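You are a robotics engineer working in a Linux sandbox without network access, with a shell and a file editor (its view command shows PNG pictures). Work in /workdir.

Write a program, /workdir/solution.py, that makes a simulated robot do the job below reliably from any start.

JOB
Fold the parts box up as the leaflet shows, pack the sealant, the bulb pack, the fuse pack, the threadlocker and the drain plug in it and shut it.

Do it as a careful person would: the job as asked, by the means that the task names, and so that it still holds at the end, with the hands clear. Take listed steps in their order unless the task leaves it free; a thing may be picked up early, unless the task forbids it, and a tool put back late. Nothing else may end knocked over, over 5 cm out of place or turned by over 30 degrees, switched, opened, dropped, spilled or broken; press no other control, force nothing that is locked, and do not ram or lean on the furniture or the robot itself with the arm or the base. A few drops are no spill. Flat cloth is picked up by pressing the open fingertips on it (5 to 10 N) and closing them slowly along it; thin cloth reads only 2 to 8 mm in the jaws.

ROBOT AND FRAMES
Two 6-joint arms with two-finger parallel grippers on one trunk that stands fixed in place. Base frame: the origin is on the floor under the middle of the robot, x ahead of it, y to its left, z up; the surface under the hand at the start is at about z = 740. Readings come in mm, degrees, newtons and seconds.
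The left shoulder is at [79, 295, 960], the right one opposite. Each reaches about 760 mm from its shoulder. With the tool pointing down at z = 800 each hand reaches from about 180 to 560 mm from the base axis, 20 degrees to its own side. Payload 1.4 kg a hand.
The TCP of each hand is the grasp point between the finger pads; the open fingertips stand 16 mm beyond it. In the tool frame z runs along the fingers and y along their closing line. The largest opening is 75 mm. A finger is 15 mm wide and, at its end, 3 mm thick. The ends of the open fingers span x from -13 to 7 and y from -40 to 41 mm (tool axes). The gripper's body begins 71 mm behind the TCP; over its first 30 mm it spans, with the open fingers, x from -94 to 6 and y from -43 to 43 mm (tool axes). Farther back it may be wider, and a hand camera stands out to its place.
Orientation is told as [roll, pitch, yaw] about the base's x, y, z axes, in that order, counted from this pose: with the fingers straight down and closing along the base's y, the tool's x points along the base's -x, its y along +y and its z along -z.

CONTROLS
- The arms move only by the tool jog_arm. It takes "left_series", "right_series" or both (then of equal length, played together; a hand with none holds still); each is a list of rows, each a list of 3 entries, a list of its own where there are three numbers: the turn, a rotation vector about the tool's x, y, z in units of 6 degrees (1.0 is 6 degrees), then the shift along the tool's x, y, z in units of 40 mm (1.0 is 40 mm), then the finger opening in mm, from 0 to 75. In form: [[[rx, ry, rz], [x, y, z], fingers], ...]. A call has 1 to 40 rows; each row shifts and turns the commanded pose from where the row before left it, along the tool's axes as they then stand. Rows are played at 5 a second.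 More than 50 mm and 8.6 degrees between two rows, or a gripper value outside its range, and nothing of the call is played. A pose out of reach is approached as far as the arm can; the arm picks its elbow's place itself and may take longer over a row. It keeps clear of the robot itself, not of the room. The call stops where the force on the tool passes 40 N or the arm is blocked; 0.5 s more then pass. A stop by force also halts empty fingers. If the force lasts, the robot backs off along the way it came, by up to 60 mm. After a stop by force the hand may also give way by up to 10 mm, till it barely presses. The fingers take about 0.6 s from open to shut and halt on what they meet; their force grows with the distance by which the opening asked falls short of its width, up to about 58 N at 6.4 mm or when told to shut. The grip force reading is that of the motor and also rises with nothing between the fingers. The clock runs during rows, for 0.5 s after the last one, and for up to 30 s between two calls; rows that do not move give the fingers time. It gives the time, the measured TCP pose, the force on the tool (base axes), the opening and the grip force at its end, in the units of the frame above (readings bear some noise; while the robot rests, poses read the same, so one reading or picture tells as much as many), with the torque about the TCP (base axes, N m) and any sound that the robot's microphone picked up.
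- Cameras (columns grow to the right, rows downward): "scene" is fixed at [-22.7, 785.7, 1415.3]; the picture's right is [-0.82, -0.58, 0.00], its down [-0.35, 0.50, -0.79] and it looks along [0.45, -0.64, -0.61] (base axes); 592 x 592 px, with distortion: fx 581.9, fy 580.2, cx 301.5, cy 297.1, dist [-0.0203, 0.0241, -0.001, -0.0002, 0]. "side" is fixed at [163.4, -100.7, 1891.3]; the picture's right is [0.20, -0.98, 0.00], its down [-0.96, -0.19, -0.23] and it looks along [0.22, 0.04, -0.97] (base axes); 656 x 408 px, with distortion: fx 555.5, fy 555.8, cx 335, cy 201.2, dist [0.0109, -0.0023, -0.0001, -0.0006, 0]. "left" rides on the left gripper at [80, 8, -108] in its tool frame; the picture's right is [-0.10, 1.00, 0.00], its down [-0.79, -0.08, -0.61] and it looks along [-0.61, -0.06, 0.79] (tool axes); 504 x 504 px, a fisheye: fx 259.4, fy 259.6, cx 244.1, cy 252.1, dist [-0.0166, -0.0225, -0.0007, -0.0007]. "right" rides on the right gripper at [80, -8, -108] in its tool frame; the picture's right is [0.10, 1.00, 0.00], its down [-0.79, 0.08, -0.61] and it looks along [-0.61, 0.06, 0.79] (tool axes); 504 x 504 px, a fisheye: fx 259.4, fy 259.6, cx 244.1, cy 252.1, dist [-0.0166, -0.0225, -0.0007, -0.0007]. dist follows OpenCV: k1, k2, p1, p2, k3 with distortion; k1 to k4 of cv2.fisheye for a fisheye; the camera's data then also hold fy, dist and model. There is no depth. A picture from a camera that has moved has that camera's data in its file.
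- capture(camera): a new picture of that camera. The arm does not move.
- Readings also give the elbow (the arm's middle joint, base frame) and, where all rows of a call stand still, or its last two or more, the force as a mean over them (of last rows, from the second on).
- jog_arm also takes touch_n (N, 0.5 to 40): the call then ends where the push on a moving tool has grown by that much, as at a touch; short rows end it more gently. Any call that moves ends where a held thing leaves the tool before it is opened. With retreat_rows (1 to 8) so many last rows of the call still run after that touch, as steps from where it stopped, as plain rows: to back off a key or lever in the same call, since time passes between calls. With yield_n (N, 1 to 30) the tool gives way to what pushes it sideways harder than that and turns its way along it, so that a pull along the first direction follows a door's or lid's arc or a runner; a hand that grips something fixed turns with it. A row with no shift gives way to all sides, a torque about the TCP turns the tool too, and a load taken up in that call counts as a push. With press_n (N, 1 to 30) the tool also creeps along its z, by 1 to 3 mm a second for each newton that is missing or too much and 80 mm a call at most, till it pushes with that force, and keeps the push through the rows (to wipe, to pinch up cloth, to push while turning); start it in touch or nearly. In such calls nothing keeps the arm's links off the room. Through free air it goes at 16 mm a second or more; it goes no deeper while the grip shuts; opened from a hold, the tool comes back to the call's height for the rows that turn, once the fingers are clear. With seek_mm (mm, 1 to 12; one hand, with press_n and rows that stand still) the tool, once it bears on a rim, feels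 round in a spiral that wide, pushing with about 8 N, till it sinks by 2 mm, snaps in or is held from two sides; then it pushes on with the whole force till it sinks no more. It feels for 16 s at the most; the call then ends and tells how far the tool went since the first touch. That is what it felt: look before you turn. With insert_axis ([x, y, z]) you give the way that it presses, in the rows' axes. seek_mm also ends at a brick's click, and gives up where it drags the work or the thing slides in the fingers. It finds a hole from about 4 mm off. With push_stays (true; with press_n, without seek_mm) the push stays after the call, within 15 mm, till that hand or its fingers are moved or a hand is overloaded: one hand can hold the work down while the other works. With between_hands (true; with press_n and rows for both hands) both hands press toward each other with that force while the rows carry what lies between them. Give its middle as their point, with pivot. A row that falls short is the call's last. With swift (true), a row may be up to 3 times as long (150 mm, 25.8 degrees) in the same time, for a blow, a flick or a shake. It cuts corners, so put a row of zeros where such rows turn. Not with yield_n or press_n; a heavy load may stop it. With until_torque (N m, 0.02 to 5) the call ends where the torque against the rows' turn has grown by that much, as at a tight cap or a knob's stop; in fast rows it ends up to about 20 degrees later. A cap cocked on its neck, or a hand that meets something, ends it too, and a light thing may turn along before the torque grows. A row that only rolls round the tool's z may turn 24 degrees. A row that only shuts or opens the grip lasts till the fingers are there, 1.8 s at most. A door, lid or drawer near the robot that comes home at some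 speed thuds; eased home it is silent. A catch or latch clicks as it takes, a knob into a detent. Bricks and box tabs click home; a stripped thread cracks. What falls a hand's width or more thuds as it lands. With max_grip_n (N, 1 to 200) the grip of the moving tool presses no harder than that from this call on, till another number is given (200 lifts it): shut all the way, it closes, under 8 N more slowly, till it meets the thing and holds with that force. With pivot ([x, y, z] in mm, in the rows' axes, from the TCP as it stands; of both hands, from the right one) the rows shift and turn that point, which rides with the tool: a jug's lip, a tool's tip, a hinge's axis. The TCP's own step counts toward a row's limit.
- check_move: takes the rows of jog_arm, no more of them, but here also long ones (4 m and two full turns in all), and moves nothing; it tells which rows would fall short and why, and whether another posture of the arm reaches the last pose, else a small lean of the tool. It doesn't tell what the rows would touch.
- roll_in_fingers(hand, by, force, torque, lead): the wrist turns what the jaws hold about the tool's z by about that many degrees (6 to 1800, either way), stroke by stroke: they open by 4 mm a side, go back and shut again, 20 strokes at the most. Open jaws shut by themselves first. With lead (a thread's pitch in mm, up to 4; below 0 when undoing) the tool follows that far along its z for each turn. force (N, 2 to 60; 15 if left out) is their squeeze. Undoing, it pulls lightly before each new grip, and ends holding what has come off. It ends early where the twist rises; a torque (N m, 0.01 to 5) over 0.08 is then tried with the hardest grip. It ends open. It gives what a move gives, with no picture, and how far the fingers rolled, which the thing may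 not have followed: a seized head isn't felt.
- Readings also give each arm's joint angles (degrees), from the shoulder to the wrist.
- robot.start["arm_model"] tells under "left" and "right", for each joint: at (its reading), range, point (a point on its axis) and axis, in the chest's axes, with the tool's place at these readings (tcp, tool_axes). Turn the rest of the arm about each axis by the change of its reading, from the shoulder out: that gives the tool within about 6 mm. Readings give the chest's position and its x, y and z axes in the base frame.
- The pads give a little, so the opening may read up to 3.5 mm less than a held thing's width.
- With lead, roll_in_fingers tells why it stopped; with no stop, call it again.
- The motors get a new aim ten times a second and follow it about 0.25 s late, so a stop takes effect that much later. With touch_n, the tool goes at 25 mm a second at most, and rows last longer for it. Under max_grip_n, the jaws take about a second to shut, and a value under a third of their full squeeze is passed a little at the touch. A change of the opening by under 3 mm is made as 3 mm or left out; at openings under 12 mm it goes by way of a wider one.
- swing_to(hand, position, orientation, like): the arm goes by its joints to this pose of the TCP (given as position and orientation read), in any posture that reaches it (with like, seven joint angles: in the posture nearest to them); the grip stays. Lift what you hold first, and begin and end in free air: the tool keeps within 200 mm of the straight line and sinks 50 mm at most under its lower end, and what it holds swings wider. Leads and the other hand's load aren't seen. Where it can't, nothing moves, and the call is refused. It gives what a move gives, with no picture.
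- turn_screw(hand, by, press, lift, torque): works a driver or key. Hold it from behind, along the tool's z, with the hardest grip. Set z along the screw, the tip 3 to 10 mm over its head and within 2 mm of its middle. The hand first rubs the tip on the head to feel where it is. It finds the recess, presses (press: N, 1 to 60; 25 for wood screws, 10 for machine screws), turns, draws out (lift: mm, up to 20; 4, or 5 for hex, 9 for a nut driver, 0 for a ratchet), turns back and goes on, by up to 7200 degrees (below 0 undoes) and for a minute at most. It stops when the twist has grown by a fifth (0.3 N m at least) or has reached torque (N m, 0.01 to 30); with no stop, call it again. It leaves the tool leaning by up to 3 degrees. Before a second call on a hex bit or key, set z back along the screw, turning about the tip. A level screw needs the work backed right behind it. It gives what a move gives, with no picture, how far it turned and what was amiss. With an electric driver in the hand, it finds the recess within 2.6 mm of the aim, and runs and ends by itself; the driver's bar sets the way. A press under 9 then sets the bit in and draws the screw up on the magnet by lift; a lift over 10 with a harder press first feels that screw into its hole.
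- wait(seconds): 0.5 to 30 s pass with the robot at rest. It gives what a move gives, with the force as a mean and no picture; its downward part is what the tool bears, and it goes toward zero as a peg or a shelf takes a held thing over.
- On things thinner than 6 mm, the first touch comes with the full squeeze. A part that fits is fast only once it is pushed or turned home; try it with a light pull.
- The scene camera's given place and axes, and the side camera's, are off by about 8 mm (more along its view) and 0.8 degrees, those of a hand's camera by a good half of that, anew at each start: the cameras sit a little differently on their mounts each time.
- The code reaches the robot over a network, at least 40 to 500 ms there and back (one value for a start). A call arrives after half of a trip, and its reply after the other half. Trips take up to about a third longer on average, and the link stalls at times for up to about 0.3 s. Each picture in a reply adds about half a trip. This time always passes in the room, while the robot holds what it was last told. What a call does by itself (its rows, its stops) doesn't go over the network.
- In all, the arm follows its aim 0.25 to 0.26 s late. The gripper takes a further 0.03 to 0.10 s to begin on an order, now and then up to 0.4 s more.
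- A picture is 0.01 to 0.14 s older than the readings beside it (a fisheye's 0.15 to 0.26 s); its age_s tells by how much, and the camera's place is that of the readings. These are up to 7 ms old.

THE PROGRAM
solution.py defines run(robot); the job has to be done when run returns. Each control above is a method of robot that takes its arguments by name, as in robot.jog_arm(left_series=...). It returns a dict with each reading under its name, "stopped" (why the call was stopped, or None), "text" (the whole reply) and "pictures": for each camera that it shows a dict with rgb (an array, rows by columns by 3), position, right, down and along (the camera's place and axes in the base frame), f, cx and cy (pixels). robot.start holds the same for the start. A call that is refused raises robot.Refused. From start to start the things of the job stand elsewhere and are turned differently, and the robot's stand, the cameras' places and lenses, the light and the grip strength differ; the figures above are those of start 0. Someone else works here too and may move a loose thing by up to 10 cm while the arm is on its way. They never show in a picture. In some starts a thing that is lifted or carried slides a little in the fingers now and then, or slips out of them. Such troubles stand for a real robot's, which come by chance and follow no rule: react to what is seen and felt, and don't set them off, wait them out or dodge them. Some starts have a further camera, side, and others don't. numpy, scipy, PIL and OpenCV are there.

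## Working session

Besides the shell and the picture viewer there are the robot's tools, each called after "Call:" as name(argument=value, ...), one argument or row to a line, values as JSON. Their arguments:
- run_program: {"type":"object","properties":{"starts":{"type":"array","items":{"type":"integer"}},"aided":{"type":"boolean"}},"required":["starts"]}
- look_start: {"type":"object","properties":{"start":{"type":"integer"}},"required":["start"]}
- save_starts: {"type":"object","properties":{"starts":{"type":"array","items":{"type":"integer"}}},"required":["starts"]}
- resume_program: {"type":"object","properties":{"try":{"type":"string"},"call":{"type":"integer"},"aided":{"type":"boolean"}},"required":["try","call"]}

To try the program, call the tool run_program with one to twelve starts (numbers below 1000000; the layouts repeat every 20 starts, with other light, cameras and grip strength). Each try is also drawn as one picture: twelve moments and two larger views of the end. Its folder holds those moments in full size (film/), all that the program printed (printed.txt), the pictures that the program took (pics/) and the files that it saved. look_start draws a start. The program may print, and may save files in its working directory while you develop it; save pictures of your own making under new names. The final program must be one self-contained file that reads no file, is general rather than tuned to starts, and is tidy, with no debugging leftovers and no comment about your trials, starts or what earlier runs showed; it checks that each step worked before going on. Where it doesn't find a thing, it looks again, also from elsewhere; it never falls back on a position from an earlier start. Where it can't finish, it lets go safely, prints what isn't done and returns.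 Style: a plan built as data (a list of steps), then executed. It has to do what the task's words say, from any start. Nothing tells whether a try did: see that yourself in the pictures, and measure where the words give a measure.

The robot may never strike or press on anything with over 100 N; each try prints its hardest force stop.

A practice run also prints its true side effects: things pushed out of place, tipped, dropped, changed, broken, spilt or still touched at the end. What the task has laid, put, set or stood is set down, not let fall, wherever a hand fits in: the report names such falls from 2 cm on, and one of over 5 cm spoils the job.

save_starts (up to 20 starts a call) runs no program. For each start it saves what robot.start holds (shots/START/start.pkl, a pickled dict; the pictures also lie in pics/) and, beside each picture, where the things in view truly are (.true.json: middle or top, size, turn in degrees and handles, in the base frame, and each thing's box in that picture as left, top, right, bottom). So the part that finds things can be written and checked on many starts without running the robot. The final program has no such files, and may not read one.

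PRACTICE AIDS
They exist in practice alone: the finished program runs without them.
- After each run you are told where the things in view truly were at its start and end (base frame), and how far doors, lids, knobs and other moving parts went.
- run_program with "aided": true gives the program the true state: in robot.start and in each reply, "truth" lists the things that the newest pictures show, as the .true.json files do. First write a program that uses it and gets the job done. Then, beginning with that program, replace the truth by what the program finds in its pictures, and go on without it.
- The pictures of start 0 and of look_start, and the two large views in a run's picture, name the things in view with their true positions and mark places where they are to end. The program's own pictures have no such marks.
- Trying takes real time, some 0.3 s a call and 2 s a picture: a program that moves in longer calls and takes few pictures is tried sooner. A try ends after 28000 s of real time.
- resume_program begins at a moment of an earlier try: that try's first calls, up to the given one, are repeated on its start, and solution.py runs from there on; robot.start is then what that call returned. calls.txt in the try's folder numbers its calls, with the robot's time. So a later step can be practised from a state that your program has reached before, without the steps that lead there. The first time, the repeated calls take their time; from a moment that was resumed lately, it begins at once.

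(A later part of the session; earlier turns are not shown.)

```bash
cd /workdir; ls; ls src dev; wc -l src/*.py dev/*.py; cat src/p1_geometry.py
```

```text
dev
pics
runs
shots
solution.py
src
start0
v
dev:
__pycache__
an1.py
an2.py
an3.py
an4.py
an5.py
an6.py
an7.py
bot.py
col.py
dry.py
f1.py
feas.py
fit1.pkl
kin.py
lay.py
lib.py
mk.py
proto.py
show.py
tr.py

src:
p1_geometry.py
p2_box.py
p4_motion.py
p5_bench.py
p6_fold.py
  209 src/p1_geometry.py
   99 src/p2_box.py
  104 src/p4_motion.py
   57 src/p5_bench.py
   89 src/p6_fold.py
   20 dev/an1.py
   56 dev/an2.py
   30 dev/an3.py
   38 dev/an4.py
   19 dev/an5.py
   16 dev/an6.py
   18 dev/an7.py
  158 dev/bot.py
   24 dev/col.py
    9 dev/dry.py
    8 dev/f1.py
   34 dev/feas.py
   69 dev/kin.py
   19 dev/lay.py
   67 dev/lib.py
    2 dev/mk.py
   43 dev/proto.py
   16 dev/show.py
   10 dev/tr.py
 1214 total
import math
from collections import namedtuple

import cv2
import numpy as np
from scipy.optimize import least_squares
from scipy.spatial.transform import Rotation

# ---------------------------------------------------------------- geometry (mm, degrees, newtons)

X, Y, Z = np.eye(3)
MIRROR = np.diag([1.0, -1.0, 1.0, 1.0])
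FINGERS_DOWN = np.diag([-1.0, 1.0, -1.0])
TABLE = 740.0


class Trouble(Exception):
    """A step could not be done as it was meant."""


def vec(*values):
    return np.array(values, float)


def norm(v):
    return float(np.linalg.norm(v))


def cos_sin(angle):
    return math.cos(math.radians(angle)), math.sin(math.radians(angle))


def rx(angle):
    c, s = cos_sin(angle)
    return np.array([[1, 0, 0], [0, c, -s], [0, s, c]])


def ry(angle):
    c, s = cos_sin(angle)
    return np.array([[c, 0, s], [0, 1, 0], [-s, 0, c]])


def rz(angle):
    c, s = cos_sin(angle)
    return np.array([[c, -s, 0], [s, c, 0], [0, 0, 1]])


def turn(rotation_vector):
    return cv2.Rodrigues(np.radians(np.asarray(rotation_vector, float)))[0]


def turn_of(matrix):
    return Rotation.from_matrix(matrix).as_rotvec(degrees=True)


def frame(rotation=None, origin=(0, 0, 0)):
    T = np.eye(4)
    if rotation is not None:
        T[:3, :3] = rotation
    T[:3, 3] = origin
    return T


def inverse(T):
    return frame(T[:3, :3].T, -T[:3, :3].T @ T[:3, 3])


def apply(T, points):
    return np.asarray(points, float) @ T[:3, :3].T + T[:3, 3]


def about(point, axis, angle):
    """The turn about a line."""
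    R = turn(np.asarray(axis, float) * angle)
    return frame(R, point - R @ point)


def shifted(T, shift):
    return frame(origin=shift) @ T


def heading(T):
    return math.degrees(math.atan2(T[1, 0], T[0, 0]))


def wrapped(angle, period=360.0):
    return (angle + period / 2) % period - period / 2


def fingertip(finger=0, opening=0.0):
    """The inner edge of one finger's end (finger +1 or -1) in the tool frame; 0 is between them."""
    return vec(1, finger * opening / 2, 16)


def hand_pose(point, yaw=0.0, pitch=0.0, roll=0.0, at=fingertip()):
    """The pose that puts the tool's point `at` on `point`.

    Pitch leans the hand to its camera's side; roll points the fingers toward the tool's +y.
    """
    R = rz(yaw) @ ry(-pitch) @ rx(roll) @ FINGERS_DOWN
    return frame(R, np.asarray(point, float) - R @ at)


def between(A, B, count, at=np.zeros(3)):
    """Poses from A (left out) to B, along which the tool's point `at` goes straight."""
    rotation = turn_of(A[:3, :3].T @ B[:3, :3])
    a, b = apply(A, at), apply(B, at)
    poses = []
    for k in range(1, count + 1):
        R = A[:3, :3] @ turn(rotation * k / count)
        poses.append(frame(R, a + (b - a) * k / count - R @ at))
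    return poses


def steps_between(A, B, shift, rotation):
    far = norm(A[:3, 3] - B[:3, 3]) / shift
    turned = norm(turn_of(A[:3, :3].T @ B[:3, :3])) / rotation
    return max(1, math.ceil(max(far, turned)))


# ---------------------------------------------------------------- the arms' build

SIDE = {"left": 1, "right": -1}
JOINT_RANGE = np.array([[-148, 173], [-88, 118], [2, 175], [-88, 88], [2, 178], [-118, 118.0]])
UPPER_ARM, FOREARM, ELBOW_BEND, WRIST, HAND, HAND_OFFSET = 264.0, 252.24, 13.76, 74.0, 166.3, 44.0
JOINT_STIFFNESS = vec(80, 80, 80, 12, 12, 10)       # N m per radian
CHEST_PLATE = (vec(-200, -430, 800), vec(150, 430, 850))


def arm_chain(side, q):
    """The tool's pose, the joints' places from the shoulder out, and the wrist link's axes."""
    swing = rz(-side * q[0])
    shoulder = vec(60, 300 * side, 960) + 20 * swing[:, 0]
    elbow = shoulder + UPPER_ARM * (swing @ ry(q[1]))[:, 2]
    wrist = elbow + FOREARM * (swing @ ry(q[1] + q[2] - ELBOW_BEND))[:, 2]
    link = swing @ ry(q[1] + q[2] + q[3])
    cuff = wrist + WRIST * link[:, 2]
    R = link @ rx(-side * (q[4] - 90)) @ rz(-side * q[5])
    return frame(R, cuff + R @ vec(HAND_OFFSET, 0, HAND)), (shoulder, elbow, wrist, cuff), link


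def forward(side, q):
    return arm_chain(side, q)[0]


def joints_for(side, T):
    """The joint angles for a tool pose, and how far they stay from their ends (below 0: too far)."""
    R = T[:3, :3]
    cuff = T[:3, 3] - R @ vec(HAND_OFFSET, 0, HAND) - vec(60, 300 * side, 960)
    swing = math.degrees(math.atan2(cuff[1], cuff[0]))
    local = rz(-swing) @ R
    aside = math.degrees(math.asin(min(1.0, max(-1.0, local[1, 2]))))
    pitch = math.degrees(math.atan2(local[0, 2], local[2, 2])) % 360
    rest = (ry(pitch) @ rx(-aside)).T @ local
    c, s = cos_sin(pitch)
    out, up = math.hypot(cuff[0], cuff[1]) - 20 - WRIST * s, cuff[2] - WRIST * c
    bend = (out * out + up * up - UPPER_ARM ** 2 - FOREARM ** 2) / (2 * UPPER_ARM * FOREARM)
    bend = math.acos(min(1.0, max(-1.0, bend)))
    lift = math.degrees(math.atan2(out, up)
                        - math.atan2(FOREARM * math.sin(bend), UPPER_ARM + FOREARM * math.cos(bend)))
    elbow = math.degrees(bend) + ELBOW_BEND
    q = vec(-side * swing, lift, elbow, pitch - lift - elbow, 90 + side * aside, -side * heading(rest))
    stretch = math.degrees(bend) - 15 - max(0.0, math.hypot(out, up) - UPPER_ARM - FOREARM)
    return q, min((q - JOINT_RANGE[:, 0]).min(), (JOINT_RANGE[:, 1] - q).min(), stretch)


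def jacobian(side, q, at):
    """How the tool's point `at` moves with each joint, in metres per radian."""
    here = apply(forward(side, q), at)
    moved = [apply(forward(side, q + 1e-3 * step), at) for step in np.eye(6)]
    return (np.array(moved) - here).T / (1000 * math.radians(1e-3))


def beads(a, b, count, radius):
    return np.c_[np.linspace(a, b, count), np.full(count, radius)]


FINGER_BALLS = np.array([[1, 1, 12, 4], [-3, 3, 2, 7], [-1, 6, -16, 8], [-22, 6, -16, 9], [-5, 13, -38, 13],
                         [-30, 13, -40, 13], [-55, 13, -48, 10], [-82, 13, -55, 11.0]])
BODY_BALLS = np.vstack([[[x, y, -70, 15] for x in (-7, -44, -81) for y in (-33, 0, 33)], [[-82, 0, -98, 17]],
                        beads((-44, 0, -105), (-44, 0, -165), 3, 30), beads((0, 0, -123), (60, 7, -123), 4, 8),
                        [[88, 8, -120, 20]]])
FINGER_BALL_COUNT = 2 * len(FINGER_BALLS)
HAND_BALL_COUNT = FINGER_BALL_COUNT + len(BODY_BALLS)


def arm_balls(side, q, opening):
    """Balls (x, y, z, radius) that cover the fingers, the hand and the arm, in that order."""
    T, (shoulder, elbow, wrist, cuff), link = arm_chain(side, q)
    finger = FINGER_BALLS + vec(0, opening / 2, 0, 0)
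    hand = np.vstack([finger, finger * vec(1, -1, 1, 1), BODY_BALLS * vec(1, side, 1, 1)])
    hand[:, :3] = apply(T, hand[:, :3])
    crook = elbow - 60 * (rz(-side * q[0]) @ ry(q[1] + q[2]))[:, 0]
    housings = [[*(wrist + link @ vec(-40, 0, 35)), 30], [*(wrist + 35 * link[:, 2]), 28],
                [*(cuff - 50 * link[:, 0]), 32], [*(cuff - 72 * link[:, 0]), 32]]
    return np.vstack([hand, housings, beads(crook, wrist, 7, 30), beads(shoulder, elbow, 6, 36)[2:]])


def gap_to_balls(balls, others):
    apart = np.linalg.norm(balls[:, None, :3] - others[None, :, :3], axis=2)
    return float((apart - balls[:, None, 3] - others[None, :, 3]).min())


def gap_to_block(balls, low, high, pose=None):
    centres = balls[:, :3] if pose is None else apply(inverse(pose), balls[:, :3])
    outside = np.maximum(0, np.maximum(low - centres, centres - high))
    return float((np.linalg.norm(outside, axis=1) - balls[:, 3]).min())
```

```bash
cd /workdir; cat src/p2_box.py src/p4_motion.py
```

```text
# ---------------------------------------------------------------- the parts box
# Its frame lies on the table under the middle of the floor panel, with y toward the lid and x away
# from the robot. The frame is a mirrored one where the lid lies to the robot's right.

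CARD = 2.8
Panel = namedtuple("Panel", "parent hinge outward length outline")


def both_halves(half):
    return half + [(-x, y) for x, y in reversed(half)]


def make_panels():
    panels = {}

    def add(name, parent, hinge, outward, length, outline):
        panels[name] = Panel(parent, vec(*hinge, CARD / 2), outward, length, np.array(outline, float))

    add("floor", None, (0, 0), Y, 0, both_halves([(101.5, -81.5), (101.5, 81.6)]))
    add("front wall", "floor", (0, -81.5), -Y, 52.9, both_halves([(102.7, -81.5), (102.7, -134.4)]))
    add("wall top", "front wall", (0, -134.4), -Y, 6.9, both_halves([(99.4, -134.4), (99.4, -141.3)]))
    add("inner wall", "wall top", (0, -141.3), -Y, 50.9, both_halves(
        [(99.4, -141.3), (95.5, -192.2), (71.5, -192.2), (71.5, -195.2), (38.5, -195.2), (38.5, -192.2)]))
    add("back wall", "floor", (0, 81.6), Y, 53.0, both_halves([(101.8, 81.6), (101.8, 134.6)]))
    add("lid", "back wall", (0, 134.6), Y, 153.9, both_halves([(97.9, 134.6), (97.9, 288.0)]))
    add("flap", "lid", (0, 288.5), Y, 44.8, both_halves([(93.3, 288.5), (81.1, 333.3)]))
    for name, s in (("far", 1), ("near", -1)):
        add(f"{name} side", "floor", (101.5 * s, 0), X * s, 53.4,
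            [(101.5 * s, -78.5), (154.9 * s, -78.5), (154.9 * s, 78.5), (101.5 * s, 78.5)])
        for end, e in (("front", -1), ("back", 1)):
            ear = [(104.8, 78.2), (153.1, 78.2), (153.1, 119), (143, 138.2), (104.8, 138.2)]
            add(f"{name} {end} ear", f"{name} side", (129 * s, 78.2 * e), Y * e, 60.0,
                [(x * s, y * e) for x, y in ear])
        wing = [(97, 141.2), (105.4, 142.9), (115.9, 149.5), (125.5, 160), (134.8, 175), (142.9, 190.9),
                (142.9, 265), (98.8, 282.1), (97, 282.1)]
        add(f"{name} wing", "lid", (97 * s, 228), X * s, 45.9, [(x * s, y) for x, y in wing])
    return panels


PANELS = make_panels()
HINGED = [name for name in PANELS if name != "floor"]


def fold_axis(name):
    return np.cross(PANELS[name].outward, Z)


def panel_frames(angles):
    """For each panel, the move from its place in the flat blank to its place at these fold angles."""
    frames = {"floor": np.eye(4)}
    for name in HINGED:
        panel = PANELS[name]
        frames[name] = frames[panel.parent] @ about(panel.hinge, fold_axis(name), angles[name])
    return frames


def inside_outline(points, outline):
    """Which of the points (n, 2) lie within the outline."""
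    a, b = outline, np.roll(outline, -1, axis=0)
    x, y = points[:, :1], points[:, 1:2]
    rise = np.where(b[:, 1] == a[:, 1], 1e-9, b[:, 1] - a[:, 1])
    crossed = ((a[:, 1] > y) != (b[:, 1] > y)) & (x < a[:, 0] + (y - a[:, 1]) * (b[:, 0] - a[:, 0]) / rise)
    return crossed.sum(axis=1) % 2 == 1


def gaps_to_panel(balls, name, pose):
    """Each ball's distance from one panel whose flat place is moved by `pose`."""
    local = apply(inverse(pose), balls[:, :3])
    a = PANELS[name].outline
    edge = np.roll(a, -1, axis=0) - a
    offset = local[:, None, :2] - a
    along = np.clip((offset * edge).sum(axis=2) / (edge * edge).sum(axis=1), 0, 1)
    beside = np.linalg.norm(offset - along[..., None] * edge, axis=2).min(axis=1)
    beside[inside_outline(local[:, :2], a)] = 0
    return np.hypot(beside, np.maximum(0, abs(local[:, 2] - CARD / 2) - CARD / 2)) - balls[:, 3]


class Box:
    """What is known of the parts box: its frame and the angle of each crease."""

    def __init__(self, pose):
        self.pose = pose
        self.angles = dict.fromkeys(HINGED, 0.0)

    @property
    def mirrored(self):
        return np.linalg.det(self.pose[:3, :3]) < 0

    def frames(self):
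        return {name: self.pose @ T for name, T in panel_frames(self.angles).items()}

    def tool_pose(self, local):
        """A hand's pose in the box's frame, told in the base frame."""
        return self.pose @ local @ (MIRROR if self.mirrored else np.eye(4))

    def gap(self, balls):
        return min(gaps_to_panel(balls, name, T).min() for name, T in self.frames().items())


# ---------------------------------------------------------------- moving the arms

Way = namedtuple("Way", "pose opening force at", defaults=(None, (0, 0, 0), fingertip()))
Way.__doc__ = "A waypoint: the true pose, the opening, and the force to put on the work at the tool's point `at`."


def read_pose(reply, name):
    roll, pitch, yaw = reply[name + "_orientation"]
    return frame(rz(yaw) @ ry(pitch) @ rx(roll) @ FINGERS_DOWN, reply[name + "_position"])


class Arm:
    """One arm. Its joints are soft, so each command is set off for friction and for the force wanted."""

    def __init__(self, name, reply):
        self.name, self.side = name, SIDE[name]
        self.offsets = np.zeros(6)                      # true joint angles less the read ones
        self.mount = np.eye(4)                          # true camera pose in the reported one
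        self.friction = vec(0.25, 0.65, 0.6, 0.45, 0.5, 0.35)
        self.heading = np.zeros(6)                      # which way each joint last went
        self.lean = np.zeros(6)                         # joint set-off that makes the force
        self.opening = 75.0
        self.note(reply)
        self.sent = read_pose(reply, name)
        self.aim = self.pose

    def note(self, reply):
        self.read = joints_for(self.side, read_pose(reply, self.name))[0]
        self.force = np.array(reply[self.name + "_contact_force"])
        self.width = reply[self.name + "_grip_width"]

    @property
    def pose(self):
        return forward(self.side, self.read + self.offsets)

    def balls(self):
        return arm_balls(self.side, self.read + self.offsets, self.width)

    def joints(self, pose):
        q, margin = joints_for(self.side, pose)
        if margin < 0.5:
            raise Trouble(f"the {self.name} arm does not reach {np.round(pose[:3, 3])}")
        return q

    def rows(self, ways, step, rotation):
        """The jog rows along the waypoints; the arm's aim moves on to the last one."""
        aim, lean, opening, heading, sent = self.aim, self.lean, self.opening, self.heading, self.sent
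        previous, rows = joints_for(self.side, aim)[0] + lean, []
        for way in ways:
            torque = jacobian(self.side, self.joints(way.pose), way.at).T @ np.asarray(way.force, float)
            new_lean = np.degrees(torque / JOINT_STIFFNESS)
            new_opening = opening if way.opening is None else way.opening
            if new_opening > opening and opening == self.opening < self.width - 4:
                opening = max(new_opening, self.width)  # out of a grip the fingers open at once
            count = max(steps_between(aim, way.pose, step, rotation), math.ceil(abs(new_lean - lean).max() / 2.5))
            for k, pose in enumerate(between(aim, way.pose, count, way.at), 1):
                q = self.joints(pose) + lean + (new_lean - lean) * k / count
                heading = np.clip(heading + (q - previous) / 0.15, -1, 1)
                previous = q
                command = np.clip(q - self.offsets + heading * self.friction, *(JOINT_RANGE + (1, -1)).T)
                command[2] = max(command[2], ELBOW_BEND + 12)
                target = forward(self.side, command)
                fingers = opening + (new_opening - opening) * k / count
                for part in between(sent, target, steps_between(sent, target, 48, 8.3)):
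                    move = inverse(sent) @ part
                    rows.append([(turn_of(move[:3, :3]) / 6).tolist(), (move[:3, 3] / 40).tolist(), float(fingers)])
                    sent = part
            aim, lean, opening = way.pose, new_lean, new_opening
        self.aim, self.lean, self.opening, self.heading, self.sent = aim, lean, opening, heading, sent
        return rows


class Hands:
    """Both arms and the link to the robot."""

    def __init__(self, robot):
        self.robot = robot
        self.arms = {name: Arm(name, robot.start) for name in SIDE}
        self.heard = ""

    def other(self, arm):
        return self.arms["left" if arm.name == "right" else "right"]

    def note(self, reply):
        for arm in self.arms.values():
            arm.note(reply)
        self.heard += str(reply.get("sound") or "")

    def move(self, paths, step=8.0, rotation=5.0, still=0, **options):
        """Takes each arm along its waypoints, `step` mm a row, then stands for `still` rows."""
        rows = {arm: arm.rows(ways, step, rotation) for arm, ways in paths.items()}
        count = max(map(len, rows.values())) + still
        for arm, series in rows.items():
            series += [[[0, 0, 0], [0, 0, 0], float(arm.opening)]] * (count - len(series))
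        for first in range(0, count, 40):
            series = {arm.name + "_series": rows[arm][first:first + 40] for arm in rows}
            reply = self.robot.jog_arm(**series, **options)
            self.note(reply)
            short = [key for key in reply if "out of reach" in key]
            if reply["stopped"] or short:
                for arm in rows:
                    arm.sent, arm.aim = read_pose(reply, arm.name), arm.pose
                    arm.lean, arm.heading = np.zeros(6), np.zeros(6)
                raise Trouble(f"a move was cut short: {reply['stopped'] or reply[short[0]]}")
```

```bash
cd /workdir; cat src/p5_bench.py src/p6_fold.py dev/lib.py dev/proto.py
```

```text
# ---------------------------------------------------------------- the work place

class Bench:
    """The hands together with what is known of the things round them."""

    def __init__(self, robot):
        self.hands = Hands(robot)
        self.arms = self.hands.arms
        self.box = None
        self.blocks = []                                # (low, high, pose) of things to keep off
        self.random = np.random.default_rng(1)

    def room(self, arm, q, opening):
        """How much more room than needed the arm has: to the other arm, the chest, the table and the rest."""
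        balls = arm_balls(arm.side, q, opening)
        hand = balls[:HAND_BALL_COUNT + 4]
        lowest = (hand[:, 2] - hand[:, 3]).min() - TABLE
        gaps = [gap_to_balls(balls, self.hands.other(arm).balls()) - 28, gap_to_block(balls, *CHEST_PLATE) - 22,
                lowest - 30, self.box.gap(hand) - 22 if self.box and lowest < 290 else 99]
        return vec(*gaps, min([gap_to_block(balls, *block) for block in self.blocks], default=99) - 22)

    def route(self, arm, goal, opening):
        """Joint angles that lead to the goal without touching anything."""
        start = joints_for(arm.side, arm.aim)[0]
        need = np.minimum(0, np.minimum(self.room(arm, start, opening), self.room(arm, goal, opening)) - 3)

        def line(a, b):
            return np.linspace(a, b, int(abs(a - b).max() / 3.5) + 2)[1:]

        def free(a, b):
            return all((self.room(arm, q, opening) >= need).all() and joints_for(arm.side, forward(arm.side, q))[1] > 0.5
                       for q in self.random.permutation(line(a, b)))

        def drawn_off(q, reach):
            shift = self.random.normal(vec(0, 0.3 * arm.side, 0.7) * reach, 0.4 * reach)
            drawn, margin = joints_for(arm.side, shifted(forward(arm.side, q), shift))
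            return drawn if margin > 1 and free(q, drawn) else q

        if free(start, goal):
            return line(start, goal)
        for attempt in range(120):
            first, last = (drawn_off(q, 50 + 2 * attempt) for q in (start, goal))
            if free(first, last):
                return np.vstack([line(start, first), line(first, last), line(last, goal)])
        raise Trouble(f"the {arm.name} arm has no free way to {np.round(forward(arm.side, goal)[:3, 3])}")

    def travel(self, arm, way):
        """A quick move through free air."""
        opening = arm.opening if way.opening is None else way.opening
        route = self.route(arm, arm.joints(way.pose), max(opening, arm.opening))
        ways = [Way(forward(arm.side, q), way.opening) for q in route]
        self.hands.move({arm: ways}, step=45, rotation=8)

    def move(self, arm, *ways, **options):
        self.hands.move({arm: ways}, **options)


# ---------------------------------------------------------------- folding

class Folder:
    """The hand movements that fold the box. Poses are told in the box's frame."""

    def __init__(self, bench):
        self.bench, self.box = bench, bench.box
        names = ("left", "right") if self.box.mirrored else ("right", "left")
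        self.front, self.back = (bench.arms[name] for name in names)

    def way(self, pose, opening=None, force=(0, 0, 0), at=fingertip()):
        flip = vec(1, -1, 1) if self.box.mirrored else 1
        return Way(self.box.tool_pose(pose), opening, self.box.pose[:3, :3] @ np.asarray(force, float), at * flip)

    def yaw_of(self, arm):
        """The yaw at which the fingers close across the box, with the camera on the arm's own side."""
        return 90 if arm is self.front else -90

    def raise_hand(self, arm, height):
        """Takes off any force, then lifts the fingertips straight up to that height."""
        rise = TABLE + height - apply(arm.aim, fingertip())[2]
        self.bench.move(arm, Way(arm.aim), Way(shifted(arm.aim, Z * max(0, rise))), step=20)

    def hold(self, arm, x, y, pitch=40, above=75):
        """Presses the card on the table with the fingertips."""
        def at_height(z, force=0):
            return self.way(hand_pose((x, y, z), self.yaw_of(arm), pitch, at=vec(7, 0, 16)), 24, (0, 0, -force), vec(7, 0, 16))

        self.bench.travel(arm, at_height(above))
        self.bench.move(arm, at_height(12), step=20)
        self.bench.move(arm, at_height(2), at_height(2, 22), step=4)

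    def break_crease(self, arm, name, along, yaw, pitch=0, angle=45, reach=None, press=22, grip=13, tilt=3.5):
        """Lifts a flat panel: one fingertip presses behind the crease, the other takes its edge, and the hand rolls."""
        panel = PANELS[name]
        out, axis = panel.outward, fold_axis(name)
        span = (reach or panel.length) + 8
        inner = -np.sign(rz(yaw)[:, 1] @ out)
        point = panel.hinge + abs(axis) * along - 8 * out + Z * (CARD / 2 - 1)

        push = vec(0.3 * (out[0] < -0.5), 0, -1)

        def rolled(by, opening, height=0, force=0, command=None):
            at = fingertip(inner, opening) + vec(6 * (pitch > 0), 0, 0)
            pose = about(point, axis, by - tilt) @ hand_pose(point, yaw, pitch, at=at)
            return self.way(shifted(pose, Z * height), opening if command is None else command, force * push, at)

        wide, tight = min(75, span + 7), span - 3
        self.bench.travel(arm, rolled(0, wide, 35))
        self.bench.move(arm, rolled(0, wide, 9), step=20)
        self.bench.move(arm, rolled(0, wide), rolled(0, wide, force=press), step=4)
        self.bench.move(arm, rolled(0, tight, force=press, command=0), still=4, max_grip_n=grip)
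        self.bench.move(arm, *(rolled(by, tight, force=press, command=0) for by in np.arange(6, angle + 1, 6)), step=12, rotation=6.5)
        self.bench.move(arm, rolled(angle, tight, force=press, command=wide), rolled(angle, wide), rolled(angle - 10, wide, 50), step=15)

    def fold_over(self, arm, name, along, yaw, pitch, lean, peak):
        """Takes a raised panel by its edge and folds it over, as far as `peak`."""
        panel, start = PANELS[name], self.box.angles[name]
        out, axis, length = panel.outward, fold_axis(name), panel.length
        hinge = panel.hinge + abs(axis) * along
        outer = np.sign(rz(yaw)[:, 1] @ out)
        at = fingertip(outer, 56) + vec(6, 0, 0)
        radius = length - 15

        def tip(u, z, tilt, push=0, angle=0):
            point = hinge + u * out + z * Z
            c, s = cos_sin(angle)
            return self.way(about(point, axis, -tilt) @ hand_pose(point, yaw, pitch, at=at), 56, push * (c * Z - s * out), at)

        c, s = cos_sin(start)
        depth = min(length * s - 4, 15)
        clear = length * c + 9
        self.bench.travel(arm, tip(clear, length * s + 35, lean))
        self.bench.move(arm, tip(clear, length * s - depth, lean), step=15)
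        ways = []
        for angle in np.arange(start, 90, 8):
            c, s = cos_sin(angle)
            share = (angle - start) / (90 - start)
            ways.append(tip(length * c - 9 + 9 * share, length * s - depth - (15 - depth) * share, lean, 2 + 2 * share, 90))
        for angle in np.linspace(90, peak, 9):
            c, s = cos_sin(angle)
            ways.append(tip(radius * c + 1.4 * s, radius * s - 1.4 * c, lean, 4 + (angle - 90) / 30, angle))
        self.bench.move(arm, *ways, step=8, still=2)
        self.peek(arm, name)
        back = [tip(radius * cos_sin(angle)[0] + 2, radius * cos_sin(angle)[1] + 2, lean) for angle in np.arange(peak - 15, 75, -15)]
        self.bench.move(arm, *back, tip(14, radius, lean), tip(14, length + 25, lean), step=14)

    def peek(self, arm, *names):
        pass
import sys,pickle,json,os
sys.path.insert(0,'/workdir/dev')
import mk
open('/tmp/all_%d.py'%os.getpid(),'w').write(mk.source())
exec(compile(mk.source(),'/tmp/all_%d.py'%os.getpid(),'exec'))
np.set_printoptions(precision=1,suppress=True,linewidth=200)
TN={'left side':'near side','right side':'far side','left front ear':'near front ear','right front ear':'far front ear','left back ear':'near back ear','right back ear':'far back ear','left lid wing':'near wing','right lid wing':'far wing','lid flap':'flap'}
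def short(n): return {'far wing':'FWi','near wing':'NWi'}.get(n) or (''.join(w[0] for w in n.split()).upper() if ' ' in n else n)
CAL0={'left':(vec(0.09,0.68,-0.27,0.5,0.47,-3.48),vec(0.79,-2.75,-4.99,-0.04,-0.21,0.06)),
      'right':(vec(0.49,-0.1,0.82,-1.41,1.29,2.83),vec(2.04,3.91,1.78,0.05,0.04,0.1))}
class Tap:
    """logs every call"""
    def __init__(s,r): s.r=r;s.start=r.start;s.Refused=r.Refused;s.log=[('start',None,r.start)];s.extra=None
    def __getattr__(s,n):
        def f(**k):
            r=getattr(s.r,n)(**k);s.log.append((n,dict(k,extra=s.extra() if s.extra else None),r))
            if r.get('sound'): print('   SOUND',len(s.log)-1,r['sound'])
            return r
        return f
    def save(s):
        if not isinstance(s.r,Fake): pickle.dump(s.log,open('log.pkl','wb'))
def truth_into(box,truth,pose=True):
    got={}
    for t in truth:
        if t['name']=='parts box' and pose:
            box.pose=frame(rz(t['yaw']),[*t['centre'][:2],740])
            if abs(t['yaw'])>90: box.pose=box.pose@np.diag([-1.,1,1,1])
        if 'now' in t:
            n=t['name'][10:];n=TN.get(n,n)
            if box.mirrored: n=n.replace('near','@').replace('far','near').replace('@','far')
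            got[n]=t['now']
    return got
class Fake:
    fake=True
    class Refused(Exception): pass
    def __init__(s,i):
        s.start=pickle.load(open(f'/workdir/shots/{i}/start.pkl','rb'));s.T={h:read_pose(s.start,h) for h in SIDE};s.g={h:75 for h in SIDE};s.t=0
    def rep(s):
        r={'stopped':None,'text':'','clock':s.t,'pictures':s.start['pictures'],'truth':[]}
        for h in SIDE: r.update({h+'_position':s.T[h][:3,3],h+'_orientation':Rotation.from_matrix(s.T[h][:3,:3]@FINGERS_DOWN).as_euler('xyz',degrees=True),h+'_contact_force':[0,0,0],h+'_grip_width':s.g[h],h+'_finger_force':0})
        return r
    def jog_arm(s,**k):
        for h in SIDE:
            for t,p,g in k.get(h+'_series',[]): s.T[h]=s.T[h]@frame(turn(np.array(t)*6),np.array(p)*40);s.g[h]=g
        s.t+=.9+.2*len(k.get('left_series') or k['right_series'])
        return s.rep()
    def capture(s,camera): return s.rep()
    def wait(s,seconds): return s.rep()
def checked(bench):
    """offline: wanted poses stand for the true ones; prints tight places"""
    H=bench.hands;mv=H.move;import traceback
    def move(paths,*a,**k):
        for arm,ways in paths.items():
            o=H.other(arm);ob=arm_balls(o.side,joints_for(o.side,o.aim)[0],o.opening);A=arm.aim;g=arm.opening;worst={}
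            for w in ways:
                g=g if w.opening is None else w.opening
                for T in between(A,w.pose,steps_between(A,w.pose,20,8),w.at):
                    q,m=joints_for(arm.side,T);b=arm_balls(arm.side,q,g);body=b[FINGER_BALL_COUNT:]
                    for key,v,lim in (('arm',gap_to_balls(b,ob),18),('plate',gap_to_block(b,*CHEST_PLATE),16),('table',(body[:,2]-body[:,3]).min()-740,12),('box',bench.box.gap(body[:20]),6),('joint',m,4)):
                        if v<lim and v<worst.get(key,(99,))[0]: worst[key]=(round(v),q.round().astype(int).tolist() if key=='joint' else '')
                A=w.pose
            if worst:
                fr=[f for f in traceback.extract_stack() if f.name not in('move','travel','<module>','f')][-1]
                print('  tight',arm.name,fr.name,fr.lineno,worst)
        mv(paths,*a,**k)
        for arm in H.arms.values(): arm.read=joints_for(arm.side,arm.aim)[0]-arm.offsets
    H.move=move
from lib import *
class F(Folder):
    def setup(s,tap): s.tap=tap;s.fake=isinstance(tap.r,Fake)
    def see(s,*cams,pose=True,keep=True,**guess):
        got={}
        for c in cams:
            c={'f':s.front.name,'b':s.back.name}.get(c,c);r=s.tap.capture(camera=c);got.update(truth_into(s.box,r['truth'],pose))
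        if keep: s.box.angles.update({n:guess[short(n)] for n in HINGED if short(n) in guess});s.box.angles.update(got)
        if not s.fake: print(f"#{len(s.tap.log)-1}",{short(n):round(v) for n,v in got.items() if abs(v)>1},s.box.pose[:2,3],round(heading(s.box.pose)))
    def peek(s,arm,*names):
        if not s.fake: print('  peek',s.tip(arm),arm.force,arm.width,end=' ');s.see(arm.name,pose=False,keep=False)
    def tip(s,arm): return apply(inverse(s.box.pose)@arm.pose,fingertip())
    def drag(s,goals,N=10):
        b=s.bench;spots={s.front:(0,-165),s.back:(0,308)}
        loc=lambda arm,z,F=0:s.way(hand_pose((*spots[arm],z),s.yaw_of(arm),15,at=vec(7,0,16)),60,(0,0,-F),vec(7,0,16))
        for arm in spots: b.travel(arm,loc(arm,50))
        b.hands.move({a:[loc(a,10)] for a in spots},step=20);b.hands.move({a:[loc(a,2),loc(a,2,N)] for a in spots},step=4)
        for x,y,yaw in goals:
          goal=frame(rz(yaw),(x,y,740))@(MIRROR if s.box.mirrored else np.eye(4))
          for k in range(3):
            d=goal[:3,3]-s.box.pose[:3,3];M=goal@inverse(s.box.pose)
            if norm(d)<5 and abs(heading(M))<1.5: break
            n=int(max(norm(d)/7,abs(heading(M))/1.5))+1;paths={}
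            for a in spots:
                Ts=[frame(None,d*i/n)@about(s.box.pose[:3,3],Z,heading(M)*i/n)@a.aim for i in range(n+1)]
                v=Ts[1][:3,3]-Ts[0][:3,3];paths[a]=[Way(T,None,vec(0,0,-N)+.55*N*v/norm(v),vec(7,0,16)) for T in Ts]
            b.hands.move(paths,step=20);s.box.pose=goal;s.see('side')
            if not s.fake: print([(s.tip(a),a.force) for a in spots])
        for a in spots: a.aim=shifted(a.pose,Z*3)
        b.hands.move({a:[Way(a.aim),Way(shifted(a.aim,Z*60))] for a in spots},step=20)
def begin(robot,pose=None):
    tap=Tap(robot);b=Bench(tap)
    for h,a in b.arms.items(): a.offsets=CAL0[h][0];a.aim=a.pose
    b.box=Box(frame(rz(3.2),(379,64,740)) if pose is None else pose)
    f=F(b);f.setup(tap)
    if f.fake: checked(b)
    return tap,b,f
def park(f,arm):
    f.bench.travel(arm,Way(hand_pose((330,330*arm.side,940))))
def shift_item(b,arm,p,yaw,to):
    P=lambda p,z,g=None:Way(hand_pose((*p,740+z),yaw),g)
    b.travel(arm,P(p,60,75));b.move(arm,P(p,4),step=15);b.move(arm,P(p,4,0),still=3,max_grip_n=10)
    b.move(arm,P(p,16),P(to,16),P(to,4),step=25);b.move(arm,P(to,4,75),still=2,max_grip_n=200);b.move(arm,P(to,70),step=30)
```

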